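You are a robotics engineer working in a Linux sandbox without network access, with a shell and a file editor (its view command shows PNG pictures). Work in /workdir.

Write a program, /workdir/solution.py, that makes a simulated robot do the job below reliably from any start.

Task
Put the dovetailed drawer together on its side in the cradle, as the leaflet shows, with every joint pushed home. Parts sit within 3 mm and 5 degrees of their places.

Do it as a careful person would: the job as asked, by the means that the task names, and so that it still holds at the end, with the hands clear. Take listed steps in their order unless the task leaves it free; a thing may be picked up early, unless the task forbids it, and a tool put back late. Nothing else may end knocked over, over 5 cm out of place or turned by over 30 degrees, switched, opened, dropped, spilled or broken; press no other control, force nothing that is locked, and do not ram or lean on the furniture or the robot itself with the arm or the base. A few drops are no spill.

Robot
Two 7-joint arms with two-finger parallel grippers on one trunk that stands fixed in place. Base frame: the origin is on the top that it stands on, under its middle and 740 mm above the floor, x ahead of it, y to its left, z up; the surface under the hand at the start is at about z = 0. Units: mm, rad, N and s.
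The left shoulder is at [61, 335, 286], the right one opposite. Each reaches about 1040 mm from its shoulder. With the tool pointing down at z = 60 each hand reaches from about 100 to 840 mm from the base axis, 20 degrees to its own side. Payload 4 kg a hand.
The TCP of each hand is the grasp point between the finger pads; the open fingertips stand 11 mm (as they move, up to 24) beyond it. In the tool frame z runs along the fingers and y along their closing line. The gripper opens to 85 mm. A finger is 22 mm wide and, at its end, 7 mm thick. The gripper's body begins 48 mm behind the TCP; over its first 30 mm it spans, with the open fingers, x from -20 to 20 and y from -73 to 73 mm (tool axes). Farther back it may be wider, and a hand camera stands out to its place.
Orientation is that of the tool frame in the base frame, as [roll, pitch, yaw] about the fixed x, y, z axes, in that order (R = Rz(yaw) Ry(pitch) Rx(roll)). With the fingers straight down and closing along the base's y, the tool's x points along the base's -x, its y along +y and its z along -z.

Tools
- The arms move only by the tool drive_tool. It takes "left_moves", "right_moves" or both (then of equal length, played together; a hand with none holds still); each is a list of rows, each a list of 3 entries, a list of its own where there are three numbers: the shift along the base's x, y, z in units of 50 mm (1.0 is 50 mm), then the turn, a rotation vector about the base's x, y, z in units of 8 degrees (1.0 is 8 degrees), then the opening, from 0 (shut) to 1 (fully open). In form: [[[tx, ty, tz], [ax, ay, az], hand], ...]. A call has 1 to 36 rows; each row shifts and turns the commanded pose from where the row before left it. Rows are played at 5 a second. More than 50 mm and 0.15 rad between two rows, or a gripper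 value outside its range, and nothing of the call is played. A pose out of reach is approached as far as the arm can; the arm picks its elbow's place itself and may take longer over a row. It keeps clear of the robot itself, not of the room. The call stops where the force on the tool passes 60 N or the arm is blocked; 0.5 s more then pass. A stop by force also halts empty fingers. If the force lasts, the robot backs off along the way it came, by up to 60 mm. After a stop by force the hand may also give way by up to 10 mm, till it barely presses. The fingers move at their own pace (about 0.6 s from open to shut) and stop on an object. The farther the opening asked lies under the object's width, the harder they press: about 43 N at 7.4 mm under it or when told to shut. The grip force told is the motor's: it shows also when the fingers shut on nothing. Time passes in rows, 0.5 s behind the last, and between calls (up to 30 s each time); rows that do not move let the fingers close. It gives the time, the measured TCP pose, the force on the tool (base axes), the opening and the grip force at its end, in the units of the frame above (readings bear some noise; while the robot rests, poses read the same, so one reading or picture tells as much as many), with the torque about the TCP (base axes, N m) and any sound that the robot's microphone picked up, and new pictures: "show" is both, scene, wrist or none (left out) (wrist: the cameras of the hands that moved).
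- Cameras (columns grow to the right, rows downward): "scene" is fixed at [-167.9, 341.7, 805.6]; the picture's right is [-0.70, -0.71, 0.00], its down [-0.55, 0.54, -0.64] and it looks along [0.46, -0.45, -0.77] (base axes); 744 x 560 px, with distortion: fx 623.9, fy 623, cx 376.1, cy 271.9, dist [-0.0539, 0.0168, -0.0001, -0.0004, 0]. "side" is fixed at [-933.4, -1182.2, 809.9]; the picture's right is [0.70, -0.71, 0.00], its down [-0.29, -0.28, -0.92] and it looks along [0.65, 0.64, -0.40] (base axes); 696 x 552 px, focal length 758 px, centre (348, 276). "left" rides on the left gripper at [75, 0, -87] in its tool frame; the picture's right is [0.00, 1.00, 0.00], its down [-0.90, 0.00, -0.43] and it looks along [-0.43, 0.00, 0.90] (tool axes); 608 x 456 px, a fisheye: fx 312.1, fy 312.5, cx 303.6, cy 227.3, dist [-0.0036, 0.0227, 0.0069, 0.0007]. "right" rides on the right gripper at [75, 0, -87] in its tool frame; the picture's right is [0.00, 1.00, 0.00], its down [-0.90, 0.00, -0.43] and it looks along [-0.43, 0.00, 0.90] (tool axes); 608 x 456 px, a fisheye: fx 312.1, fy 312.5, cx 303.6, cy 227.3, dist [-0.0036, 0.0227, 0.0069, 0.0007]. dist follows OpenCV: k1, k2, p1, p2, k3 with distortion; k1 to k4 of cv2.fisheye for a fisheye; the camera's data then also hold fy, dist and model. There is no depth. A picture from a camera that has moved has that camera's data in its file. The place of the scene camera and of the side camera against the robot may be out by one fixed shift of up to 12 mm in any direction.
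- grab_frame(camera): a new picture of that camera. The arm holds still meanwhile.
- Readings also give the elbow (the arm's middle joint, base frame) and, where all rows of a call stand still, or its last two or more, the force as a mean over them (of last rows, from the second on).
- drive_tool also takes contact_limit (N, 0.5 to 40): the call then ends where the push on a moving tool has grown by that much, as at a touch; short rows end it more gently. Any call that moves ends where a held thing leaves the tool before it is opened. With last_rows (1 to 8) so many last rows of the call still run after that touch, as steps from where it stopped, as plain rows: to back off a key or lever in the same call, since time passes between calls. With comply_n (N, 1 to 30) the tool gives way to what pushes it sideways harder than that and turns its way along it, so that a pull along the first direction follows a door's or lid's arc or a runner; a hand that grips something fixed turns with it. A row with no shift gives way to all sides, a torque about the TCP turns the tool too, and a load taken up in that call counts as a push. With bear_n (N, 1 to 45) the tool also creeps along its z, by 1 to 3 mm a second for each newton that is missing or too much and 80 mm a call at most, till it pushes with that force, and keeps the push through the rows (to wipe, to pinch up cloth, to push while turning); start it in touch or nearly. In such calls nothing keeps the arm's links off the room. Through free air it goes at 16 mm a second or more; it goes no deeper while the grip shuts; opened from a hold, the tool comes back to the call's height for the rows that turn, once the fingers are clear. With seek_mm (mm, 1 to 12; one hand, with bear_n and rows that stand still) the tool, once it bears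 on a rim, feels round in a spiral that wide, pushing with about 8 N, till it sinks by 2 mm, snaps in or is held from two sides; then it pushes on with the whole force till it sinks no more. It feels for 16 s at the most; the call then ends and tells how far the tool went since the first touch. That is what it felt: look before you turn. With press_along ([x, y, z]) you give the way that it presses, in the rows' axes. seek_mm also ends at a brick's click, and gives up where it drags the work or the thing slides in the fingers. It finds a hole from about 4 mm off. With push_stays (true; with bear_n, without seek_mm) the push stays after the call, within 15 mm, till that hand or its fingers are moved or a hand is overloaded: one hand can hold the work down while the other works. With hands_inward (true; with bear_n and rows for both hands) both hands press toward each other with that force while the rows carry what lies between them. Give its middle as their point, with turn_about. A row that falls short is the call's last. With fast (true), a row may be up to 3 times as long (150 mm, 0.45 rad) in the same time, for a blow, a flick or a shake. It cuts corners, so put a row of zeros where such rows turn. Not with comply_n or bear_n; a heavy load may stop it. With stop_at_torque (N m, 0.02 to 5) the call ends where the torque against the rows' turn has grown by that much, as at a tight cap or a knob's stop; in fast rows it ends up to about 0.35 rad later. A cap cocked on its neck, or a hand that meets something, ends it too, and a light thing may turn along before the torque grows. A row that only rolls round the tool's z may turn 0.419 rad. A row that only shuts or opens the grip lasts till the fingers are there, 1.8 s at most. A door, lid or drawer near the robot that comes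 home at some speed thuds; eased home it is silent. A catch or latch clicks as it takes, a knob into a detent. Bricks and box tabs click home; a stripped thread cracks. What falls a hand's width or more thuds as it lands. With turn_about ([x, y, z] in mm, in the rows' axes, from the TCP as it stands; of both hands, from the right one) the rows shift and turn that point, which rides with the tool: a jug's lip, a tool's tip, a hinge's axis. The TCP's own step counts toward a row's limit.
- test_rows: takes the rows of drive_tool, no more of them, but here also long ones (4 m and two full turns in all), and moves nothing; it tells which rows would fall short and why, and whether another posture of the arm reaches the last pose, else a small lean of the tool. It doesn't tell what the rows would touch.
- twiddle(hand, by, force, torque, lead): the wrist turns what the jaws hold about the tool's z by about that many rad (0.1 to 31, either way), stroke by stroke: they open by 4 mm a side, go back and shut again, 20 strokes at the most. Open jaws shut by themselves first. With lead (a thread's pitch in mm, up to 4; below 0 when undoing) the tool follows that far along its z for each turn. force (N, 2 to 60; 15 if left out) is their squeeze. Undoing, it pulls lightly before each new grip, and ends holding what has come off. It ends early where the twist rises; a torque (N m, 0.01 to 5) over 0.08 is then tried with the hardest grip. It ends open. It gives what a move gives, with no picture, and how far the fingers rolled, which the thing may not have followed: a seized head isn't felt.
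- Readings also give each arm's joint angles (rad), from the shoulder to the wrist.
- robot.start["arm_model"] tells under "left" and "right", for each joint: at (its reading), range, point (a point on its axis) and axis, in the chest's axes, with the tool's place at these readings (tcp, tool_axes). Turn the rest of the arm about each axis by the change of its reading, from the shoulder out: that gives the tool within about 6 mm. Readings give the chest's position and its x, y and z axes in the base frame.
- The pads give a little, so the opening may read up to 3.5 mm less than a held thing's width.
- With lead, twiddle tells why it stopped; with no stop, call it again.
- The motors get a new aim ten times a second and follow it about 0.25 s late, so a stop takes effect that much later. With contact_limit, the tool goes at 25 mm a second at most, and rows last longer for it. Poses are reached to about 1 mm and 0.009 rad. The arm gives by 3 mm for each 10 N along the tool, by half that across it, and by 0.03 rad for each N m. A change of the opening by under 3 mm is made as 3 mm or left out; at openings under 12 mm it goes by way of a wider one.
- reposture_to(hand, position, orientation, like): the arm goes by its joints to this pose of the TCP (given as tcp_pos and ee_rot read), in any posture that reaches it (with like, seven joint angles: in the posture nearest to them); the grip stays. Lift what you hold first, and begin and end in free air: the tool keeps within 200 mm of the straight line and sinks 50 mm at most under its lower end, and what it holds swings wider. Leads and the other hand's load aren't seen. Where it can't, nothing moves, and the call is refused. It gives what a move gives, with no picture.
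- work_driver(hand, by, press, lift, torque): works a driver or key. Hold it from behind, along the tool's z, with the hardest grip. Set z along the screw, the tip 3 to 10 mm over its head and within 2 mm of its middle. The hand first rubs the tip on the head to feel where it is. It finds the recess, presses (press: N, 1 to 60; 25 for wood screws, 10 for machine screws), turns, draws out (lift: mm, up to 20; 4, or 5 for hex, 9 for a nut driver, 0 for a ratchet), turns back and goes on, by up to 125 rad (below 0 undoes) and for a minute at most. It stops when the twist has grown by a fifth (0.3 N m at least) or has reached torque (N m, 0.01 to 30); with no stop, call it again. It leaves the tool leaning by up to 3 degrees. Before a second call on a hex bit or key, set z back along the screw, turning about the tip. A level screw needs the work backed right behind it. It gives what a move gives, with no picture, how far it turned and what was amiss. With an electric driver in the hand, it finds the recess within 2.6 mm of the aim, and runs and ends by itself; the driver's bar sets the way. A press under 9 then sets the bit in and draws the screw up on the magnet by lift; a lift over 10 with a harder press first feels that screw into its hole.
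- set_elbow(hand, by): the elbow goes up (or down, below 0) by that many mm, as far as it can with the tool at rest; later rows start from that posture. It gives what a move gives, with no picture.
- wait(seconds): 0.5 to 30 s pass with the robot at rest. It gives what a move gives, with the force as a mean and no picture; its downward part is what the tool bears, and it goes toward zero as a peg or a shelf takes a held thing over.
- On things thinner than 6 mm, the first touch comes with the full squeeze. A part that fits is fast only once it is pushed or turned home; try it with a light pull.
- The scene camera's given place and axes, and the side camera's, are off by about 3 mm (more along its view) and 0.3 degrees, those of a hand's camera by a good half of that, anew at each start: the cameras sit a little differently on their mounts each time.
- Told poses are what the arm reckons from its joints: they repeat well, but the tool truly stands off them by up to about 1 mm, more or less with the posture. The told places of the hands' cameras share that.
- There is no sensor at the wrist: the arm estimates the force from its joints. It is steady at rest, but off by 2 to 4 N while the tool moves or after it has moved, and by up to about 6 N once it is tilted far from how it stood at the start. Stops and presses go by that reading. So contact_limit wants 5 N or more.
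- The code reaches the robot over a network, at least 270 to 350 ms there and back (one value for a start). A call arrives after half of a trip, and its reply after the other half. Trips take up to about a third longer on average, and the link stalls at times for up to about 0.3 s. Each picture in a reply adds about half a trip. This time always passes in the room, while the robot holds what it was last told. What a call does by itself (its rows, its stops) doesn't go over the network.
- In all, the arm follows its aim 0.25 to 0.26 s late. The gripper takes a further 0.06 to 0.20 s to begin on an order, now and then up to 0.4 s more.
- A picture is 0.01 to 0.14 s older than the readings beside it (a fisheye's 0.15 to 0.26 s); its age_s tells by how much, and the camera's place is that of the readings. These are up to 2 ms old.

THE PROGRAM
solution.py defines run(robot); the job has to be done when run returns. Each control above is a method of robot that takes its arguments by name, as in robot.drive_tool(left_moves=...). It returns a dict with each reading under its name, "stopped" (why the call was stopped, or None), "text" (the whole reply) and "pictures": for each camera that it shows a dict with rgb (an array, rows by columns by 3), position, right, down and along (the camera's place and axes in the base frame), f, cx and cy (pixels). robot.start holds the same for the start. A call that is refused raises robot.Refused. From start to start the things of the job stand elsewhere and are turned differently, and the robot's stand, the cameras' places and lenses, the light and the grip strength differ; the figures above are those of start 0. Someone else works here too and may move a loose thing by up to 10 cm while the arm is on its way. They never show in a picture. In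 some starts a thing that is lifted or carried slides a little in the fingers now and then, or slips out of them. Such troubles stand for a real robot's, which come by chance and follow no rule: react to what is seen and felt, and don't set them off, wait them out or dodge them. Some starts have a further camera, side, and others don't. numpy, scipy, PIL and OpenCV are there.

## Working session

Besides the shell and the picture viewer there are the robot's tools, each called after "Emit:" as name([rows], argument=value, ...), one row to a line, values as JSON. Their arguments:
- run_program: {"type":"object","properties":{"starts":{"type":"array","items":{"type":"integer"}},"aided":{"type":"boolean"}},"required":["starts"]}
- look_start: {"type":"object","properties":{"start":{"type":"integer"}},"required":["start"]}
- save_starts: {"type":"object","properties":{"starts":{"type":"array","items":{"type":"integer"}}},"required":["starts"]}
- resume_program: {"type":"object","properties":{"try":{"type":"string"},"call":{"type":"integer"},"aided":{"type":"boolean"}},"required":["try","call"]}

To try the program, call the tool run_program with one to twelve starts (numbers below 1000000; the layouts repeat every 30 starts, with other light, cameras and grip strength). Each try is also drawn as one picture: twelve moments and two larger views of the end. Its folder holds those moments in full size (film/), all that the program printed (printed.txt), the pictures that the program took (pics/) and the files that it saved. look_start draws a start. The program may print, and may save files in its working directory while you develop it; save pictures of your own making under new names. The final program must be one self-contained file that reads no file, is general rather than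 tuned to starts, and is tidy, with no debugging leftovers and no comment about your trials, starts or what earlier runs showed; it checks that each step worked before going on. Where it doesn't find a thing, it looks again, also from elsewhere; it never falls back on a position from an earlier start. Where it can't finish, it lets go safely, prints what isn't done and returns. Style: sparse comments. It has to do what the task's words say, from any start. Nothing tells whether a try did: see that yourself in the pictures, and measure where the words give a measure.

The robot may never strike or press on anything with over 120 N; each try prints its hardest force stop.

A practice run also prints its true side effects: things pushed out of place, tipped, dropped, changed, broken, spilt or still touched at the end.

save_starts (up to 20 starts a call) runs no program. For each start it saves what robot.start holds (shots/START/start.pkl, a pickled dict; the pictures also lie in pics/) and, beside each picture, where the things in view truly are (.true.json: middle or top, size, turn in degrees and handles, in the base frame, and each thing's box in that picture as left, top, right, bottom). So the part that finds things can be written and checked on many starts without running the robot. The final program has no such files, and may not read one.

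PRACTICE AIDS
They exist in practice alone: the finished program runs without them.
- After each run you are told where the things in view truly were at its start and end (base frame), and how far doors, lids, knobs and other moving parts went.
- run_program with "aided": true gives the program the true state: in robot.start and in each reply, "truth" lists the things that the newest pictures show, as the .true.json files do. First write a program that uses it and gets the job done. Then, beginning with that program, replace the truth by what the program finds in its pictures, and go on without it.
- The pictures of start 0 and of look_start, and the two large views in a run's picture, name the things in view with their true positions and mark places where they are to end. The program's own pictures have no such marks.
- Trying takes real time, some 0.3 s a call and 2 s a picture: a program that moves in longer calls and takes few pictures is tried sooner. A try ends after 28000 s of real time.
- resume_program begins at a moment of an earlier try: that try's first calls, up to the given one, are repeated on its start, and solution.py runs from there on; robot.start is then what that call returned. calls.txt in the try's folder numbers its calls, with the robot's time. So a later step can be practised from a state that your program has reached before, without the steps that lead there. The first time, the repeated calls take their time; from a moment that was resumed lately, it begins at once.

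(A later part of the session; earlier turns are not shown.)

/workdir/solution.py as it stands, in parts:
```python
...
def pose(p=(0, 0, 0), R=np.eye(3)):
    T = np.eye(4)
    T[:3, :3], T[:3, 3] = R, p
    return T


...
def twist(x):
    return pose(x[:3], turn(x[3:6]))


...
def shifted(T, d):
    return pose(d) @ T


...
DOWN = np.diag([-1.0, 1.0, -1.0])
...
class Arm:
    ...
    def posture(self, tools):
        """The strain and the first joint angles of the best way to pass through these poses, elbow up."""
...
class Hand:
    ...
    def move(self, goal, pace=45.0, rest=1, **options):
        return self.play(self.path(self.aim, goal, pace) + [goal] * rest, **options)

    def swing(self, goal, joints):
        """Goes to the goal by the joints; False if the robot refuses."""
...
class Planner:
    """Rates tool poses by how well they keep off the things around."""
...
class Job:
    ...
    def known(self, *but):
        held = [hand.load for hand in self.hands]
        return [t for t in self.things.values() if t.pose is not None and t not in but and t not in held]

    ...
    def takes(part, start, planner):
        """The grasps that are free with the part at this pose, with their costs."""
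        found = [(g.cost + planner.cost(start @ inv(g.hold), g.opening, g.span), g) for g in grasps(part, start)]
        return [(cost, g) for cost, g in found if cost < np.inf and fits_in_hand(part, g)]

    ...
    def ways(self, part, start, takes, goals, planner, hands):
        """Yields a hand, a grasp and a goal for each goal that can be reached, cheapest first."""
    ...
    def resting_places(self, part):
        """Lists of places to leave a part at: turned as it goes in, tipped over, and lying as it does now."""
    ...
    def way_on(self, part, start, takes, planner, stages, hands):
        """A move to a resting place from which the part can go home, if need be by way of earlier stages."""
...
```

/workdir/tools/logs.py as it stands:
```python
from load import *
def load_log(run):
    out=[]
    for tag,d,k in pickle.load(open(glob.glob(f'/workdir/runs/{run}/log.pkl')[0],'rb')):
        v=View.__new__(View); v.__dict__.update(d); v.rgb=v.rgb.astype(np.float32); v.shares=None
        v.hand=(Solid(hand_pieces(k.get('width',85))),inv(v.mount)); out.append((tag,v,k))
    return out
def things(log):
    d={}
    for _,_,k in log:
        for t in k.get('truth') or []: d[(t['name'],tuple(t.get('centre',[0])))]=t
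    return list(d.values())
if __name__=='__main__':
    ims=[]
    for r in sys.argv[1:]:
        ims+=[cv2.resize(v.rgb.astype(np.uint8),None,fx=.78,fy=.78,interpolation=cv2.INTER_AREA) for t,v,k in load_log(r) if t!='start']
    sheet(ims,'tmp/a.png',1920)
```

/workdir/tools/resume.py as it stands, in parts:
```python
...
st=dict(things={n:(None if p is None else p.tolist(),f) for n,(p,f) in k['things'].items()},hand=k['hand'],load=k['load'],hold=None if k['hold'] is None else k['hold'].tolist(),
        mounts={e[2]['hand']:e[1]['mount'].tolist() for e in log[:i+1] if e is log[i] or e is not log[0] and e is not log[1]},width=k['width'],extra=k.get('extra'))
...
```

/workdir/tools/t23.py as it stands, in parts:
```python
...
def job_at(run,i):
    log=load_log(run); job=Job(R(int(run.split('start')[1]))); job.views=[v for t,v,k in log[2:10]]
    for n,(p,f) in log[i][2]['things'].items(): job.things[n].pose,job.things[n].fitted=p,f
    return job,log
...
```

```bash
cd /workdir; export OMP_NUM_THREADS=1 OPENBLAS_NUM_THREADS=1; cat > tools/e5.py <<'EOF'

def experiment(job,hand):
    print(hand.tool[:3,3],hand.tool[:3,2],hand.joints,job.hands[0].tool[:3,3],job.hands[0].joints)
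    def sw(tag,T):
        q=hand.arm.posture([T])[1]; print(tag,T[:3,3],q,hand.swing(T,q) if q is not None else None)
    sw('tiny',shifted(hand.aim,[0,0,10]))
    sw('back',shifted(hand.aim,[-40,0,10]))
    goal=twist(np.array([192.18,-127.12,250,-.069,-.256,-.521]))@pose(R=DOWN)
    sw('goal',goal)
    print(hand.move(shifted(hand.aim,[-120,0,40])))
    sw('tiny',shifted(hand.aim,[0,0,10]))
    sw('goal',goal)
EOF
python tools/resume.py 034_start163 11 tools/e5.py; sed -i 's/^STATE=\(.*\)$/STATE=\1/' solution.py; sed -n 24,30p runs/034_start163/calls.txt; cat > tools/t29.py <<'EOF'
from t23 import *
job,log=job_at('034_start174',26); part=job.things['front']; part.pose=twist(np.array([190.45,-135.28,59.17,2.219,2.220,-.005]))
planner=Planner(part,job.known(part)); takes=job.takes(part,part.pose,planner); st=job.resting_places(part)
print(len(takes),[len(s) for s in st])
for way in itertools.islice(job.ways(part,part.pose,takes,st[1],planner,job.hands),30):
    then=part,way[2],job.takes(part,way[2],planner),planner
    print(way[0].name,way[2][:3,3],way[2][2,:3].round(1),way[2][:2,2].round(1),len(then[2]),bool(job.way_on(*then,st[:1],job.hands)))
EOF
python tools/t29.py | head -24
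```

```text
call 22 left None
24 150.1 s drive_tool
25 152.1 s drive_tool
26 153.7 s drive_tool
27 155.3 s drive_tool
28 156.6 s drive_tool
29 158.3 s drive_tool
30 160.0 s drive_tool
28 [36, 108, 36]
right [166. -88.  28.] [1. 0. 0.] [-1.  0.] 45 False
right [ 190. -136.   28.] [1. 0. 0.] [-0. -1.] 50 False
```

Emit:
resume_program(try="034_start163", call=28, aided=true)

```text
start 163: the program ran to its end; ended at 171 s after 6 calls; force stops 0; side effects: none; picture: runs/036_start163/film.png
truly, at the start (base frame, mm): drawer front middle [474.0, -68.0, 15.0], turned -72.0 degrees; drawer back middle [374.0, 145.0, 68.0], turned 25.0 degrees; drawer bottom middle [282.0, -236.0, 60.0], turned -6.0 degrees; divider middle [283.0, 103.0, 60.0], turned 25.0 degrees; divider middle [329.0, 124.0, 60.0], turned 25.0 degrees; upper drawer side middle [390.0, -462.0, 9.0], turned -82.0 degrees; drawer leaflet middle [612.0, -293.0, 133.0], turned -84.0 degrees; slotted block middle [306.0, 113.0, 15.0], turned 25.0 degrees; carton leaflet middle [631.0, 255.0, 133.0], turned 90.0 degrees; slim diamond middle [470.0, 275.0, 10.0], turned -83.0 degrees; lower drawer side middle [320.0, -80.0, 15.0], turned -90.0 degrees; board rest middle [370.0, -375.0, 7.0], turned -90.0 degrees; panel block middle [282.0, -239.0, 15.0], turned -96.0 degrees; slim diamond middle [375.0, 322.0, 10.0], turned -86.0 degrees; slim diamond middle [280.0, 275.0, 10.0], turned -96.0 degrees; slim diamond middle [470.0, 370.0, 10.0], turned -99.0 degrees
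truly, at the end (base frame, mm): drawer front middle [531.0, 13.0, 28.0], turned -60.0 degrees; drawer back middle [374.0, 145.0, 68.0], turned 25.0 degrees; drawer bottom middle [282.0, -236.0, 60.0], turned -6.0 degrees; divider middle [283.0, 103.0, 60.0], turned 25.0 degrees; divider middle [329.0, 124.0, 60.0], turned 25.0 degrees; upper drawer side middle [390.0, -462.0, 9.0], turned -82.0 degrees; lower drawer side middle [320.0, -80.0, 15.0], turned -90.0 degrees; panel block middle [282.0, -239.0, 15.0], turned -96.0 degrees; slotted block middle [306.0, 113.0, 15.0], turned 25.0 degrees; board rest middle [370.0, -375.0, 7.0], turned -90.0 degrees
[500.8 -50.1 250.7] [ 0.47 -0.63 -0.62] [ 0.66  0.35  0.13  2.09  1.11 -0.36  0.91] [ 300.1 -520.4  359.7] [-0.58 -0.02  0.09  1.71 -0.    1.45 -2.46]
tiny [500.8 -50.1 260.7] [ 0.56  0.33 -0.    2.07  1.15 -0.31  0.87] True
back [460.8 -50.1 270.7] [ 0.63  0.25 -0.    2.15  1.03 -0.27  0.95] True
goal [ 192.18 -127.12  250.  ] [1.42 0.33 0.   1.68 0.25 0.98 2.12] False
None
tiny [340.8 -50.1 320.7] [ 0.95 -0.04  0.    2.28  1.31  0.02  0.46] True
goal [ 192.18 -127.12  250.  ] [1.42 0.33 0.   1.68 0.25 0.98 2.12] True
fitted [0, 0, 0, 0, 0, 0] calls 6 views 0
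```

```bash
cd /workdir && wc -l src/*.py tools/x_debug.py && ls tools && ls runs | tail -15
```

```text
  142 src/a_geom.py
  109 src/b_parts.py
  129 src/c_fit.py
  194 src/d_hand.py
  303 src/e_find.py
  126 src/f_plan.py
  639 src/g_job.py
   59 tools/x_debug.py
 1701 total
b.sh
base.py
bd.sh
cam.py
dbg.py
dump.py
e1.py
e2.py
e3.py
e4.py
e5.py
e6.py
list.py
load.py
logs.py
mont.py
n.sh
ov.py
resume.py
slides.py
t1.py
t10.py
t11.py
t12.py
t13.py
t14.py
t15.py
t16.py
t17.py
t18.py
t2.py
t20.py
t21.py
t22.py
t23.py
t24.py
t25.py
t26.py
t27.py
t28.py
t29.py
t3.py
t4.py
t5.py
t6.py
t7.py
t8.py
t9.py
tr.py
x1.py
x2.py
x3.py
x_common.py
x_debug.py
x_drop.py
031_start0
032_start0
033_start1
034_start151
034_start153
034_start156
034_start157
034_start158
034_start159
034_start160
034_start163
034_start165
034_start174
035_start151
036_start163
```

```bash
cd /workdir && cat src/a_geom.py src/b_parts.py src/d_hand.py
```

```text
"""Assembles the dovetailed drawer on its side in the cradle (mm, rad, N)."""
import contextlib
import functools
import heapq
import itertools

import cv2
import numpy as np
from scipy import ndimage
from scipy.spatial import ConvexHull, cKDTree
from scipy.spatial.transform import Rotation

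X, Y, Z = np.eye(3)
DEG = np.pi / 180


# ---------------------------------------------------------------- poses

def unit(v):
    return v / (np.linalg.norm(v, axis=-1, keepdims=True) + 1e-12)


def turn(v):
    return cv2.Rodrigues(np.asarray(v, float))[0]


def turn_of(R):
    return Rotation.from_matrix(R).as_rotvec()


def pose(p=(0, 0, 0), R=np.eye(3)):
    T = np.eye(4)
    T[:3, :3], T[:3, 3] = R, p
    return T


def inv(T):
    return pose(-T[:3, :3].T @ T[:3, 3], T[:3, :3].T)


def apply(T, P):
    return np.asarray(P, float) @ T[:3, :3].T + T[:3, 3]


def twist(x):
    return pose(x[:3], turn(x[3:6]))


def twist_of(T):
    return np.r_[T[:3, 3], turn_of(T[:3, :3])]


def shifted(T, d):
    return pose(d) @ T


def angle_between(A, B):
    return np.linalg.norm(turn_of(A[:3, :3] @ B[:3, :3].T))


def close(A, B, distance, angle):
    return np.linalg.norm((A - B)[:3, 3]) < distance and angle_between(A, B) < angle


def heading(v):
    return np.arctan2(v[1], v[0])


# ---------------------------------------------------------------- solids

def box(x, y, z):
    return np.array(list(itertools.product(x, y, z)), float)


def prism(outline, z):
    return np.array([(x, y, h) for x, y in outline for h in z], float)


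class Solid:
    """A union of convex pieces, each given by its corners."""

    def __init__(self, pieces):
        self.pieces = [np.asarray(p, float) for p in pieces]
        self.hulls = [ConvexHull(p) for p in self.pieces]
        faces = [np.unique(np.round(h.equations, 5), axis=0) for h in self.hulls]
        most = max(map(len, faces))
        self.faces = np.array([np.resize(f, (most, 4)) for f in faces], np.float32)
        self.corners = np.vstack(self.pieces)

    def gaps(self, P):
        """Distance (at least) from each point to the solid; negative inside."""
        P = np.asarray(P, np.float32)
        out = np.full(len(P), np.inf, np.float32)
        for f in self.faces:
            np.minimum(out, (f[:, :3] @ P.T + f[:, 3:]).max(0), out=out)
        return out

    def entry(self, eye, P):
        """Fraction of the way from the eye to each point at which the solid is met."""
        way = (np.asarray(P) - eye).astype(np.float32).T
        first = np.full(len(P), np.inf, np.float32)
        for f in self.faces:
            rate = f[:, :3] @ way
            rate[np.abs(rate) < 1e-6] = 1e-6
            t = -(f[:, :3] @ eye.astype(np.float32) + f[:, 3])[:, None] / rate
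            enter = np.where(rate < 0, t, 0).max(0)
            leave = np.where(rate > 0, t, np.inf).min(0)
            np.minimum(first, np.where(enter < leave, enter, np.inf), out=first)
        return first


class Shape(Solid):
    """A solid with sample points along its true edges and on its skin."""

    def __init__(self, pieces, step=2.0, round_pieces=()):
        super().__init__(list(pieces) + list(round_pieces))
        points, along, line = [], [], []
        for corners, hull in zip(pieces, self.hulls):
            for i, others in enumerate(hull.neighbors):
                for j in others[others > i]:
                    if hull.equations[i, :3] @ hull.equations[j, :3] > 0.999:
                        continue
                    a, b = corners[np.intersect1d(hull.simplices[i], hull.simplices[j])]
                    length = np.linalg.norm(b - a)
                    if length < 2.4:
                        continue
                    n = max(1, int((length - 1) / (step if length > 20 else 0.75 * step)))
                    s = (0.5 + (length - 1) * (np.arange(n) + 0.5) / n) / length
                    points.append(a + s[:, None] * (b - a))
                    along.append(np.tile(unit(b - a), (n, 1)))
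                    line.append(np.full(n, len(line)))
        P, T, line = np.vstack(points), np.vstack(along), np.concatenate(line)
        u = unit(np.cross(T, [0.31, 0.57, 0.76]))
        angles = np.arange(24) * np.pi / 12
        ring = np.cos(angles)[:, None, None] * u + np.sin(angles)[:, None, None] * np.cross(T, u)
        outside = self.gaps((P + 0.1 * ring).reshape(-1, 3)).reshape(24, -1) > 1e-4
        keep = (outside.sum(0) > 2) & (np.abs(outside.sum(0) - 12) > 1)
        for i, j in sorted(cKDTree(np.hstack([P, 9 * np.abs(T)])).query_pairs(0.3 * step)):
            if keep[i] and np.linalg.norm(np.cross(P[j] - P[i], T[i])) < 0.05:
                keep[j] = False
        self.points, self.along, self.line = P[keep], T[keep], line[keep]
        self.outward = unit((ring * outside[..., None]).sum(0))[keep]


# ---------------------------------------------------------------- the parts
# Every part's frame is at its middle, with the axes that it has in the finished
# drawer: x toward the bottom panel, y toward the front, z up.

HALF_WIDTH, HALF_LENGTH, BOARD = 28.0, 95.0, 12.0
SHOULDER = HALF_LENGTH - BOARD
INNER_HEIGHT = 96.0
PIN_LENGTH = 11.5
GROOVE, GROOVE_DEPTH = (16.7, 21.3), 4.3
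HOUSING, HOUSING_WIDTH = 27.7, 8.6
PLAY, TAPER = 0.3, 2.0
SLOT_FLOOR = 8.0
FRONT_PINS = [(-28, -21.9), (-12.0, -5.2), (5.2, 12.0), (21.9, 28)]
BACK_PINS = [(-28, -20.5), (-4.5, 4.5), (20.5, 28)]


def side_pieces():
    low, floor, top = -BOARD / 2, BOARD / 2 - GROOVE_DEPTH, BOARD / 2
    end = SHOULDER - PLAY
    pieces = [box((-HALF_WIDTH, HALF_WIDTH), (-end, end), (low, floor)),
              box((GROOVE[1], HALF_WIDTH), (-end, end), (floor, top))]
    near, far = HOUSING - HOUSING_WIDTH / 2, HOUSING + HOUSING_WIDTH / 2
    for y in ((-end, -far), (-near, near), (far, end)):
        pieces.append(box((-HALF_WIDTH, GROOVE[0]), y, (floor, top)))
    for sign, pins in ((1, FRONT_PINS), (-1, BACK_PINS)):
        pieces.append(box(GROOVE, (sign * (end - 0.8), sign * end), (floor, top)))
        for (_, a), (b, _) in zip(pins, pins[1:]):
            a, b = a + PLAY, b - PLAY
            pieces.append(prism([(a, sign * end), (b, sign * end), (b + TAPER, sign * HALF_LENGTH),
                                 (a - TAPER, sign * HALF_LENGTH)], (low, top)))
    return pieces


def end_pieces(pins, sign):
    """The front (sign 1) or the back (sign -1)."""
    outer, inner = sign * BOARD / 2, -sign * BOARD / 2
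    floor, h = inner + sign * GROOVE_DEPTH, INNER_HEIGHT / 2
    pieces = [box((-HALF_WIDTH, GROOVE[0]), (inner, outer), (-h, h)),
              box(GROOVE, (floor, outer), (-h, h)),
              box((GROOVE[1], HALF_WIDTH), (inner, outer), (-h, h))]
    for a, b in pins:
        narrow = (a + TAPER * (a > -HALF_WIDTH), b - TAPER * (b < HALF_WIDTH))
        outline = [(a, inner), (b, inner), (narrow[1], outer), (narrow[0], outer)]
        pieces += [prism(outline, (up * h, up * (h + PIN_LENGTH - 0.15))) for up in (1, -1)]
    return pieces


def knob_pieces():
    def rings(*profile):
        return np.array([(r * np.cos(a), y, r * np.sin(a)) for y, r in profile for a in np.arange(8) * np.pi / 4])
    return [rings((6, 3.5), (15, 3.5)), rings((14, 4), (18, 9.5), (22, 9.5), (25, 4))]


def cradle_pieces():
    z = -15.0
    return [box((-47, 47), (-124, 124), (z, z + 9)),
            box((-40.5, -28.4), (-95.4, 95.4), (z + 9, z + 17)), box((28.4, 40.5), (-95.4, 95.4), (z + 9, z + 17)),
            box((-40.5, 40.5), (-107.5, -95.4), (z + 9, z + 17)), box((-40.5, 40.5), (95.4, 107.5), (z + 9, z + 17))]


def block_pieces(width, *cuts):
    cuts, across = [-x for x in cuts[::-1]] + list(cuts), (-width / 2, width / 2)
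    return [box(cuts[::len(cuts) - 1], across, (-15, -7))] + [box(x, across, (-7, 15)) for x in zip(cuts[::2], cuts[1::2])]


SIDE = Shape(side_pieces())
UPPER = Shape([p * (1, 1, -1) for p in side_pieces()])
CRADLE = Shape(side_pieces() + cradle_pieces())
FRONT = Shape(end_pieces(FRONT_PINS, 1), round_pieces=knob_pieces())
BACK = Shape(end_pieces(BACK_PINS, -1))
DIVIDER = Shape([box((-22, 22), (-4, 4), (-51.7, 51.7))])
PANEL = Shape([np.vstack([box((-2, 2), (-86.5, 86.5), (-44, 44)), box((-2, 2), (-78.5, 78.5), (-52, 52))])])
BLOCK = Shape(block_pieces(75, 19.5, 30.5, 67.5, 82.5, 100), step=3)
PANEL_BLOCK = Shape(block_pieces(120, 3.3, 27.5), step=3)
REST = Shape([box((-58, 58), (-7, 7), (-7, 0))] + [box(x, (-34, 34), (-7, 7)) for x in ((-72, -58), (58, 72))], step=3)


# ---------------------------------------------------------------- the hand, in its tool frame

def finger_advance(width):
    """How much farther out the fingers stand at this opening than when wide open."""
    return np.sqrt(57.0 ** 2 - (width / 2 - 7.2) ** 2) - 44.7


def pad_pieces(width):
    outline = [(x * a, z + finger_advance(width)) for x, z in ((11, -27), (11, 7), (7, 11)) for a in (1, -1)]
    return [np.array([(x, side * (width / 2 + y), z) for x, z in outline for y in across])
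            for side in (1, -1) for across in [(0.0, 6.5)]]


def hand_pieces(width):
    w, a = width / 2, finger_advance(width)
    pieces = pad_pieces(width)
    for side in (1, -1):
        link = [(14, w - 1, a - 27), (14, w + 14, a - 26), (14, w + 31, a - 33), (14, max(w + 33, 66), -62),
                (20, w - 4, a - 46), (20, 4, -80), (20, 60, -100), (20, w + 12, a - 44)]
        pieces += [box((-8, 8), (side * (w + 5), side * (w + 12)), (a - 27, a)),
                   np.array([(s * x, side * y, z) for x, y, z in link for s in (1, -1)])]
    ring = [(np.cos(t), np.sin(t)) for t in np.arange(12) * np.pi / 6]
    pieces.append(np.vstack([box((-16, 16), (-19, 19), (-49, -50)), box((-30, 30), (-30, 30), (-66, -67)),
                             prism(np.multiply(ring, 39), (-100, -140))]))
    return pieces


WRIST_PIECES = [prism([(47 * np.cos(t), 47 * np.sin(t)) for t in np.arange(12) * np.pi / 6], (-140, -330)),
                box((30, 97), (-20, 20), (-127, -76)), box((30, 88), (-47, 47), (-180, -138)),
                box((-62, -30), (-15, 15), (-118, -73))]


# ---------------------------------------------------------------- the arms

DOWN = np.diag([-1.0, 1.0, -1.0])
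MOUNT = pose([75.1, 0, -87.6], turn([-0.349, -0.349, 1.5427]))
OUT_OF_REACH = "out of reach"


def spin_of(R):
    """The part of a rotation that is about the vertical."""
    x, y, z, w = Rotation.from_matrix(R).as_quat()
    return (2 * np.arctan2(z, w) + np.pi) % (2 * np.pi) - np.pi


def ball_joint(R):
    """Both sets of turns about z, y and z that make up a rotation."""
    a, b = heading(R[:, 2]), np.arccos(np.clip(R[2, 2], -1, 1))
    c = heading((turn(-b * Y) @ turn(-a * Z) @ R)[:, 0])
    return np.array([(a, b, c), (a - np.pi * np.sign(a), -b, c - np.pi * np.sign(c))])


class Arm:
    """The arm as two ball joints and an elbow, near enough to choose postures and foresee joint moves."""

    def __init__(self, model, chest):
        points = np.array(model["point"]) + chest
        links = np.diff([points[0], *points[1::2], np.add(model["tcp"], chest)], axis=0)
        self.shoulder, self.ranges = np.r_[points[0, :2], points[1, 2]], np.array(model["range"])
        self.lengths, self.signs, self.flange = np.linalg.norm(links[1:], axis=1), np.ones(7), np.eye(3)
        self.signs[::2] = np.sign((links * model["axis"][::2]).sum(1))
        self.flange = self.tool_at(model["at"])[:3, :3].T @ np.transpose(model["tool_axes"])
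        self.barred = []

    def tool_at(self, q):
        q = self.signs * q
        upper = turn(q[0] * Z) @ turn(q[1] * Y) @ turn(q[2] * Z)
        fore = upper @ turn(q[3] * Y)
        hand = fore @ turn(q[4] * Z) @ turn(q[5] * Y) @ turn(q[6] * Z)
        return pose(self.shoulder + self.lengths @ [R[:, 2] for R in (upper, fore, hand)], hand @ self.flange)

    def joints_for(self, tool, swivel):
        a, b, c = self.lengths
        way = apply(tool, -c * Z) - self.shoulder
        d = np.linalg.norm(way)
        if not abs(a - b) < d < a + b:
            return None
        hinge = turn(swivel * way / d) @ unit(np.cross(Z, way))
        u = turn(-np.arccos((a * a + d * d - b * b) / (2 * a * d)) * hinge) @ way / d
        upper, bend = np.array([np.cross(hinge, u), hinge, u]).T, np.arccos((d * d - a * a - b * b) / (2 * a * b))
        shoulder = min(ball_joint(upper), key=lambda q: abs(q[2]))
        wrist = min(ball_joint((upper @ turn(bend * Y)).T @ tool[:3, :3] @ self.flange.T), key=lambda q: abs(q[0]))
        return self.signs * np.r_[shoulder, bend, wrist]

    def posture(self, tools):
        """The strain and the first joint angles of the best way to pass through these poses, elbow up."""
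        best = np.inf, None
        # the wrist keeps in front of the mast and away from the other arm
        ahead, aside = np.min([apply(tool, -self.lengths[2] * Z)[:2] * np.sign(self.shoulder[:2]) for tool in tools], axis=0)
        cramp = max(0, 100 - ahead) / 50 + max(0, -100 - aside) / 60
        if cramp > 2 or any(close(tool, T, 50, 0.3) for tool in tools for T in self.barred):
            return best
        for swivel in (0, 0.25, -0.25, 0.5, -0.5):
            qs = [self.joints_for(tool, swivel) for tool in tools]
            if any(q is None for q in qs):
                break
            room = np.minimum(qs - self.ranges[:, 0], self.ranges[:, 1] - qs).min(0) / (1, 1, 1, 0.25, 1, 0.4, 1)
            strain = cramp + 2 * abs(swivel) + 0.15 / max(room.min(), 1e-3)
            if room.min() > 0.2 and np.ptp(qs, axis=0).max() < 2 and strain < best[0]:
                best = strain, qs[0]
            if room.min() > 0.6:
                break
        return best


class Setback(Exception):
    """A step didn't work; lost is the part whose place is no longer known."""

    def __init__(self, why, lost=None):
        super().__init__(why)
        self.lost = lost


class Hand:
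    def __init__(self, robot, name):
        self.robot, self.name = robot, name
        self.arm = Arm(robot.start["arm_model"][name], np.array(robot.start["chest position"]))
        self.mount = MOUNT
        self.load = self.grasp = self.gripped = self.hold = None
        self.read(robot.start)
        self.aim, self.opening = self.tool, min(1.0, self.width / 85)

    def read(self, reply):
        def of(key):
            return np.array(reply[f"{self.name}_{key}"], float)
        self.tool = pose(of("tcp_pos"), Rotation.from_euler("xyz", of("ee_rot")).as_matrix())
        self.force, self.joints = of("force"), of("joint angles")
        self.width, self.squeeze = float(of("grip_width")), float(of("finger_force"))
        self.reply = reply

    def calibrate(self, view):
        """Finds how the camera sits on the hand from its sight of the open fingers."""
        pads = Shape(pad_pieces(self.width), step=1.5)
        links = Solid(hand_pieces(self.width)[2:6:2])

        def layout(x):
            T = inv(MOUNT @ twist(x))
            return [(view, pads, T, [(links, T)])]
        fit = max((Fit(layout, [1.5, 1.5, 3] + [0.002] * 3, (6, 4, 3, 2, 1.5, 1, 1), np.r_[start, 0, 0, 0])
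                   for start in box((-1.5, 1.5), (-1.5, 1.5), (-4, 0, 4))), key=lambda f: f.evidence)
        if fit.quality > 0.35:
            self.mount = MOUNT @ twist(fit.x)

    @staticmethod
    def path(start, goal, pace=45.0):
        shift, spin = (goal - start)[:3, 3], turn_of(goal[:3, :3] @ start[:3, :3].T)
        n = int(max(np.linalg.norm(shift) / pace, np.linalg.norm(spin) / 0.14)) + 1
        return [pose(start[:3, 3] + s * shift, turn(s * spin) @ start[:3, :3]) for s in np.arange(1, n + 1) / n]

    def rows(self, poses):
        # the robot keeps its aim to 0.1 mm, so only whole steps of that size are sent
        return [[((b[:3, 3].round(1) - a[:3, 3].round(1)) / 50).tolist(),
                 (turn_of(b[:3, :3] @ a[:3, :3].T) / (8 * DEG)).tolist(), float(self.opening)]
                for a, b in zip([self.aim] + poses, poses)]

    def check_load(self):
        if self.load and self.width < self.grasp.least:
            part, self.load = self.load, None
            part.pose = self.tool @ self.hold
            raise Setback(f"the {part.name} slipped out of the fingers", part)

    def play(self, poses, show=None, **options):
        """Drives through the poses; returns why the arm stopped early, or None."""
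        while poses:
            now, poses = poses[:36], poses[36:]
            if show and not poses:
                options["show"] = show
            line = [self.aim] + now
            self.read(self.robot.drive_tool(**{self.name + "_moves": self.rows(now)}, **options))
            stopped = self.reply["stopped"] or (OUT_OF_REACH if OUT_OF_REACH in self.reply["text"] else None)
            if not stopped:
                self.aim = now[-1]
            elif "row's line" in (stopped or ""):
                self.aim = min((T for leg in zip(line, line[1:]) for T in self.path(*leg, 0.3)),
                               key=lambda T: np.linalg.norm((T - self.tool)[:3, 3]))
            else:
                self.aim = self.tool
            self.check_load()
            if stopped:
                return stopped
        return None

    def move(self, goal, pace=45.0, rest=1, **options):
        return self.play(self.path(self.aim, goal, pace) + [goal] * rest, **options)

    def swing(self, goal, joints):
        """Goes to the goal by the joints; False if the robot refuses."""
        try:
            self.read(self.robot.reposture_to(hand=self.name, position=goal[:3, 3].round(1).tolist(), like=joints.tolist(),
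                                              orientation=Rotation.from_matrix(goal[:3, :3]).as_euler("xyz").tolist()))
        except self.robot.Refused as why:
            note("REFUSED", str(why))
            return False
        self.aim = self.tool if self.reply["stopped"] else goal
        self.check_load()
        return not self.reply["stopped"]

    def land(self, goal, probes, slack, rng):
        """Comes down on the goal anew until the probes (tool frame) miss their marks by less than the slack."""
        for again in range(30):
            away = pose(goal[:3, 3] + rng.uniform((-8, -2, 5), (-4, 2, 7)), turn(rng.uniform(-0.016, 0.016, 3)) @ goal[:3, :3])
            if self.play([away, shifted(goal, 3 * Z), goal, goal], contact_limit=10):
                break
            off = twist_of(inv(self.aim) @ self.tool)
            self.aim = self.aim @ twist(off * (0.8 if np.linalg.norm(off * (1, 1, 1, 100, 100, 100)) > 1.5 else 0.15))
            miss = np.abs(apply(self.tool, probes) - apply(goal, probes))
            if (miss[:, :2] < np.multiply(slack, 1 + again / 15)).all():
                break
        note("land", tries=again + 1)

    def grip(self, width):
        self.opening = min(1.0, width / 85)
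        return self.play([self.aim] * 4)

    def view(self):
        """A picture from where the hand rests, with the camera's place and the hand as it stands in the way."""
        pictures = self.reply.get("pictures") or {}
        if self.name not in pictures:
            pictures = self.robot.grab_frame(camera=self.name)["pictures"]
        view = View(pictures[self.name])
        view.tool, view.mount, view.gripped = self.tool, self.mount, self.gripped
        view.from_base = inv(self.tool @ self.mount)
        view.hand = (Solid(hand_pieces(self.width)), inv(self.mount))
        return view
```

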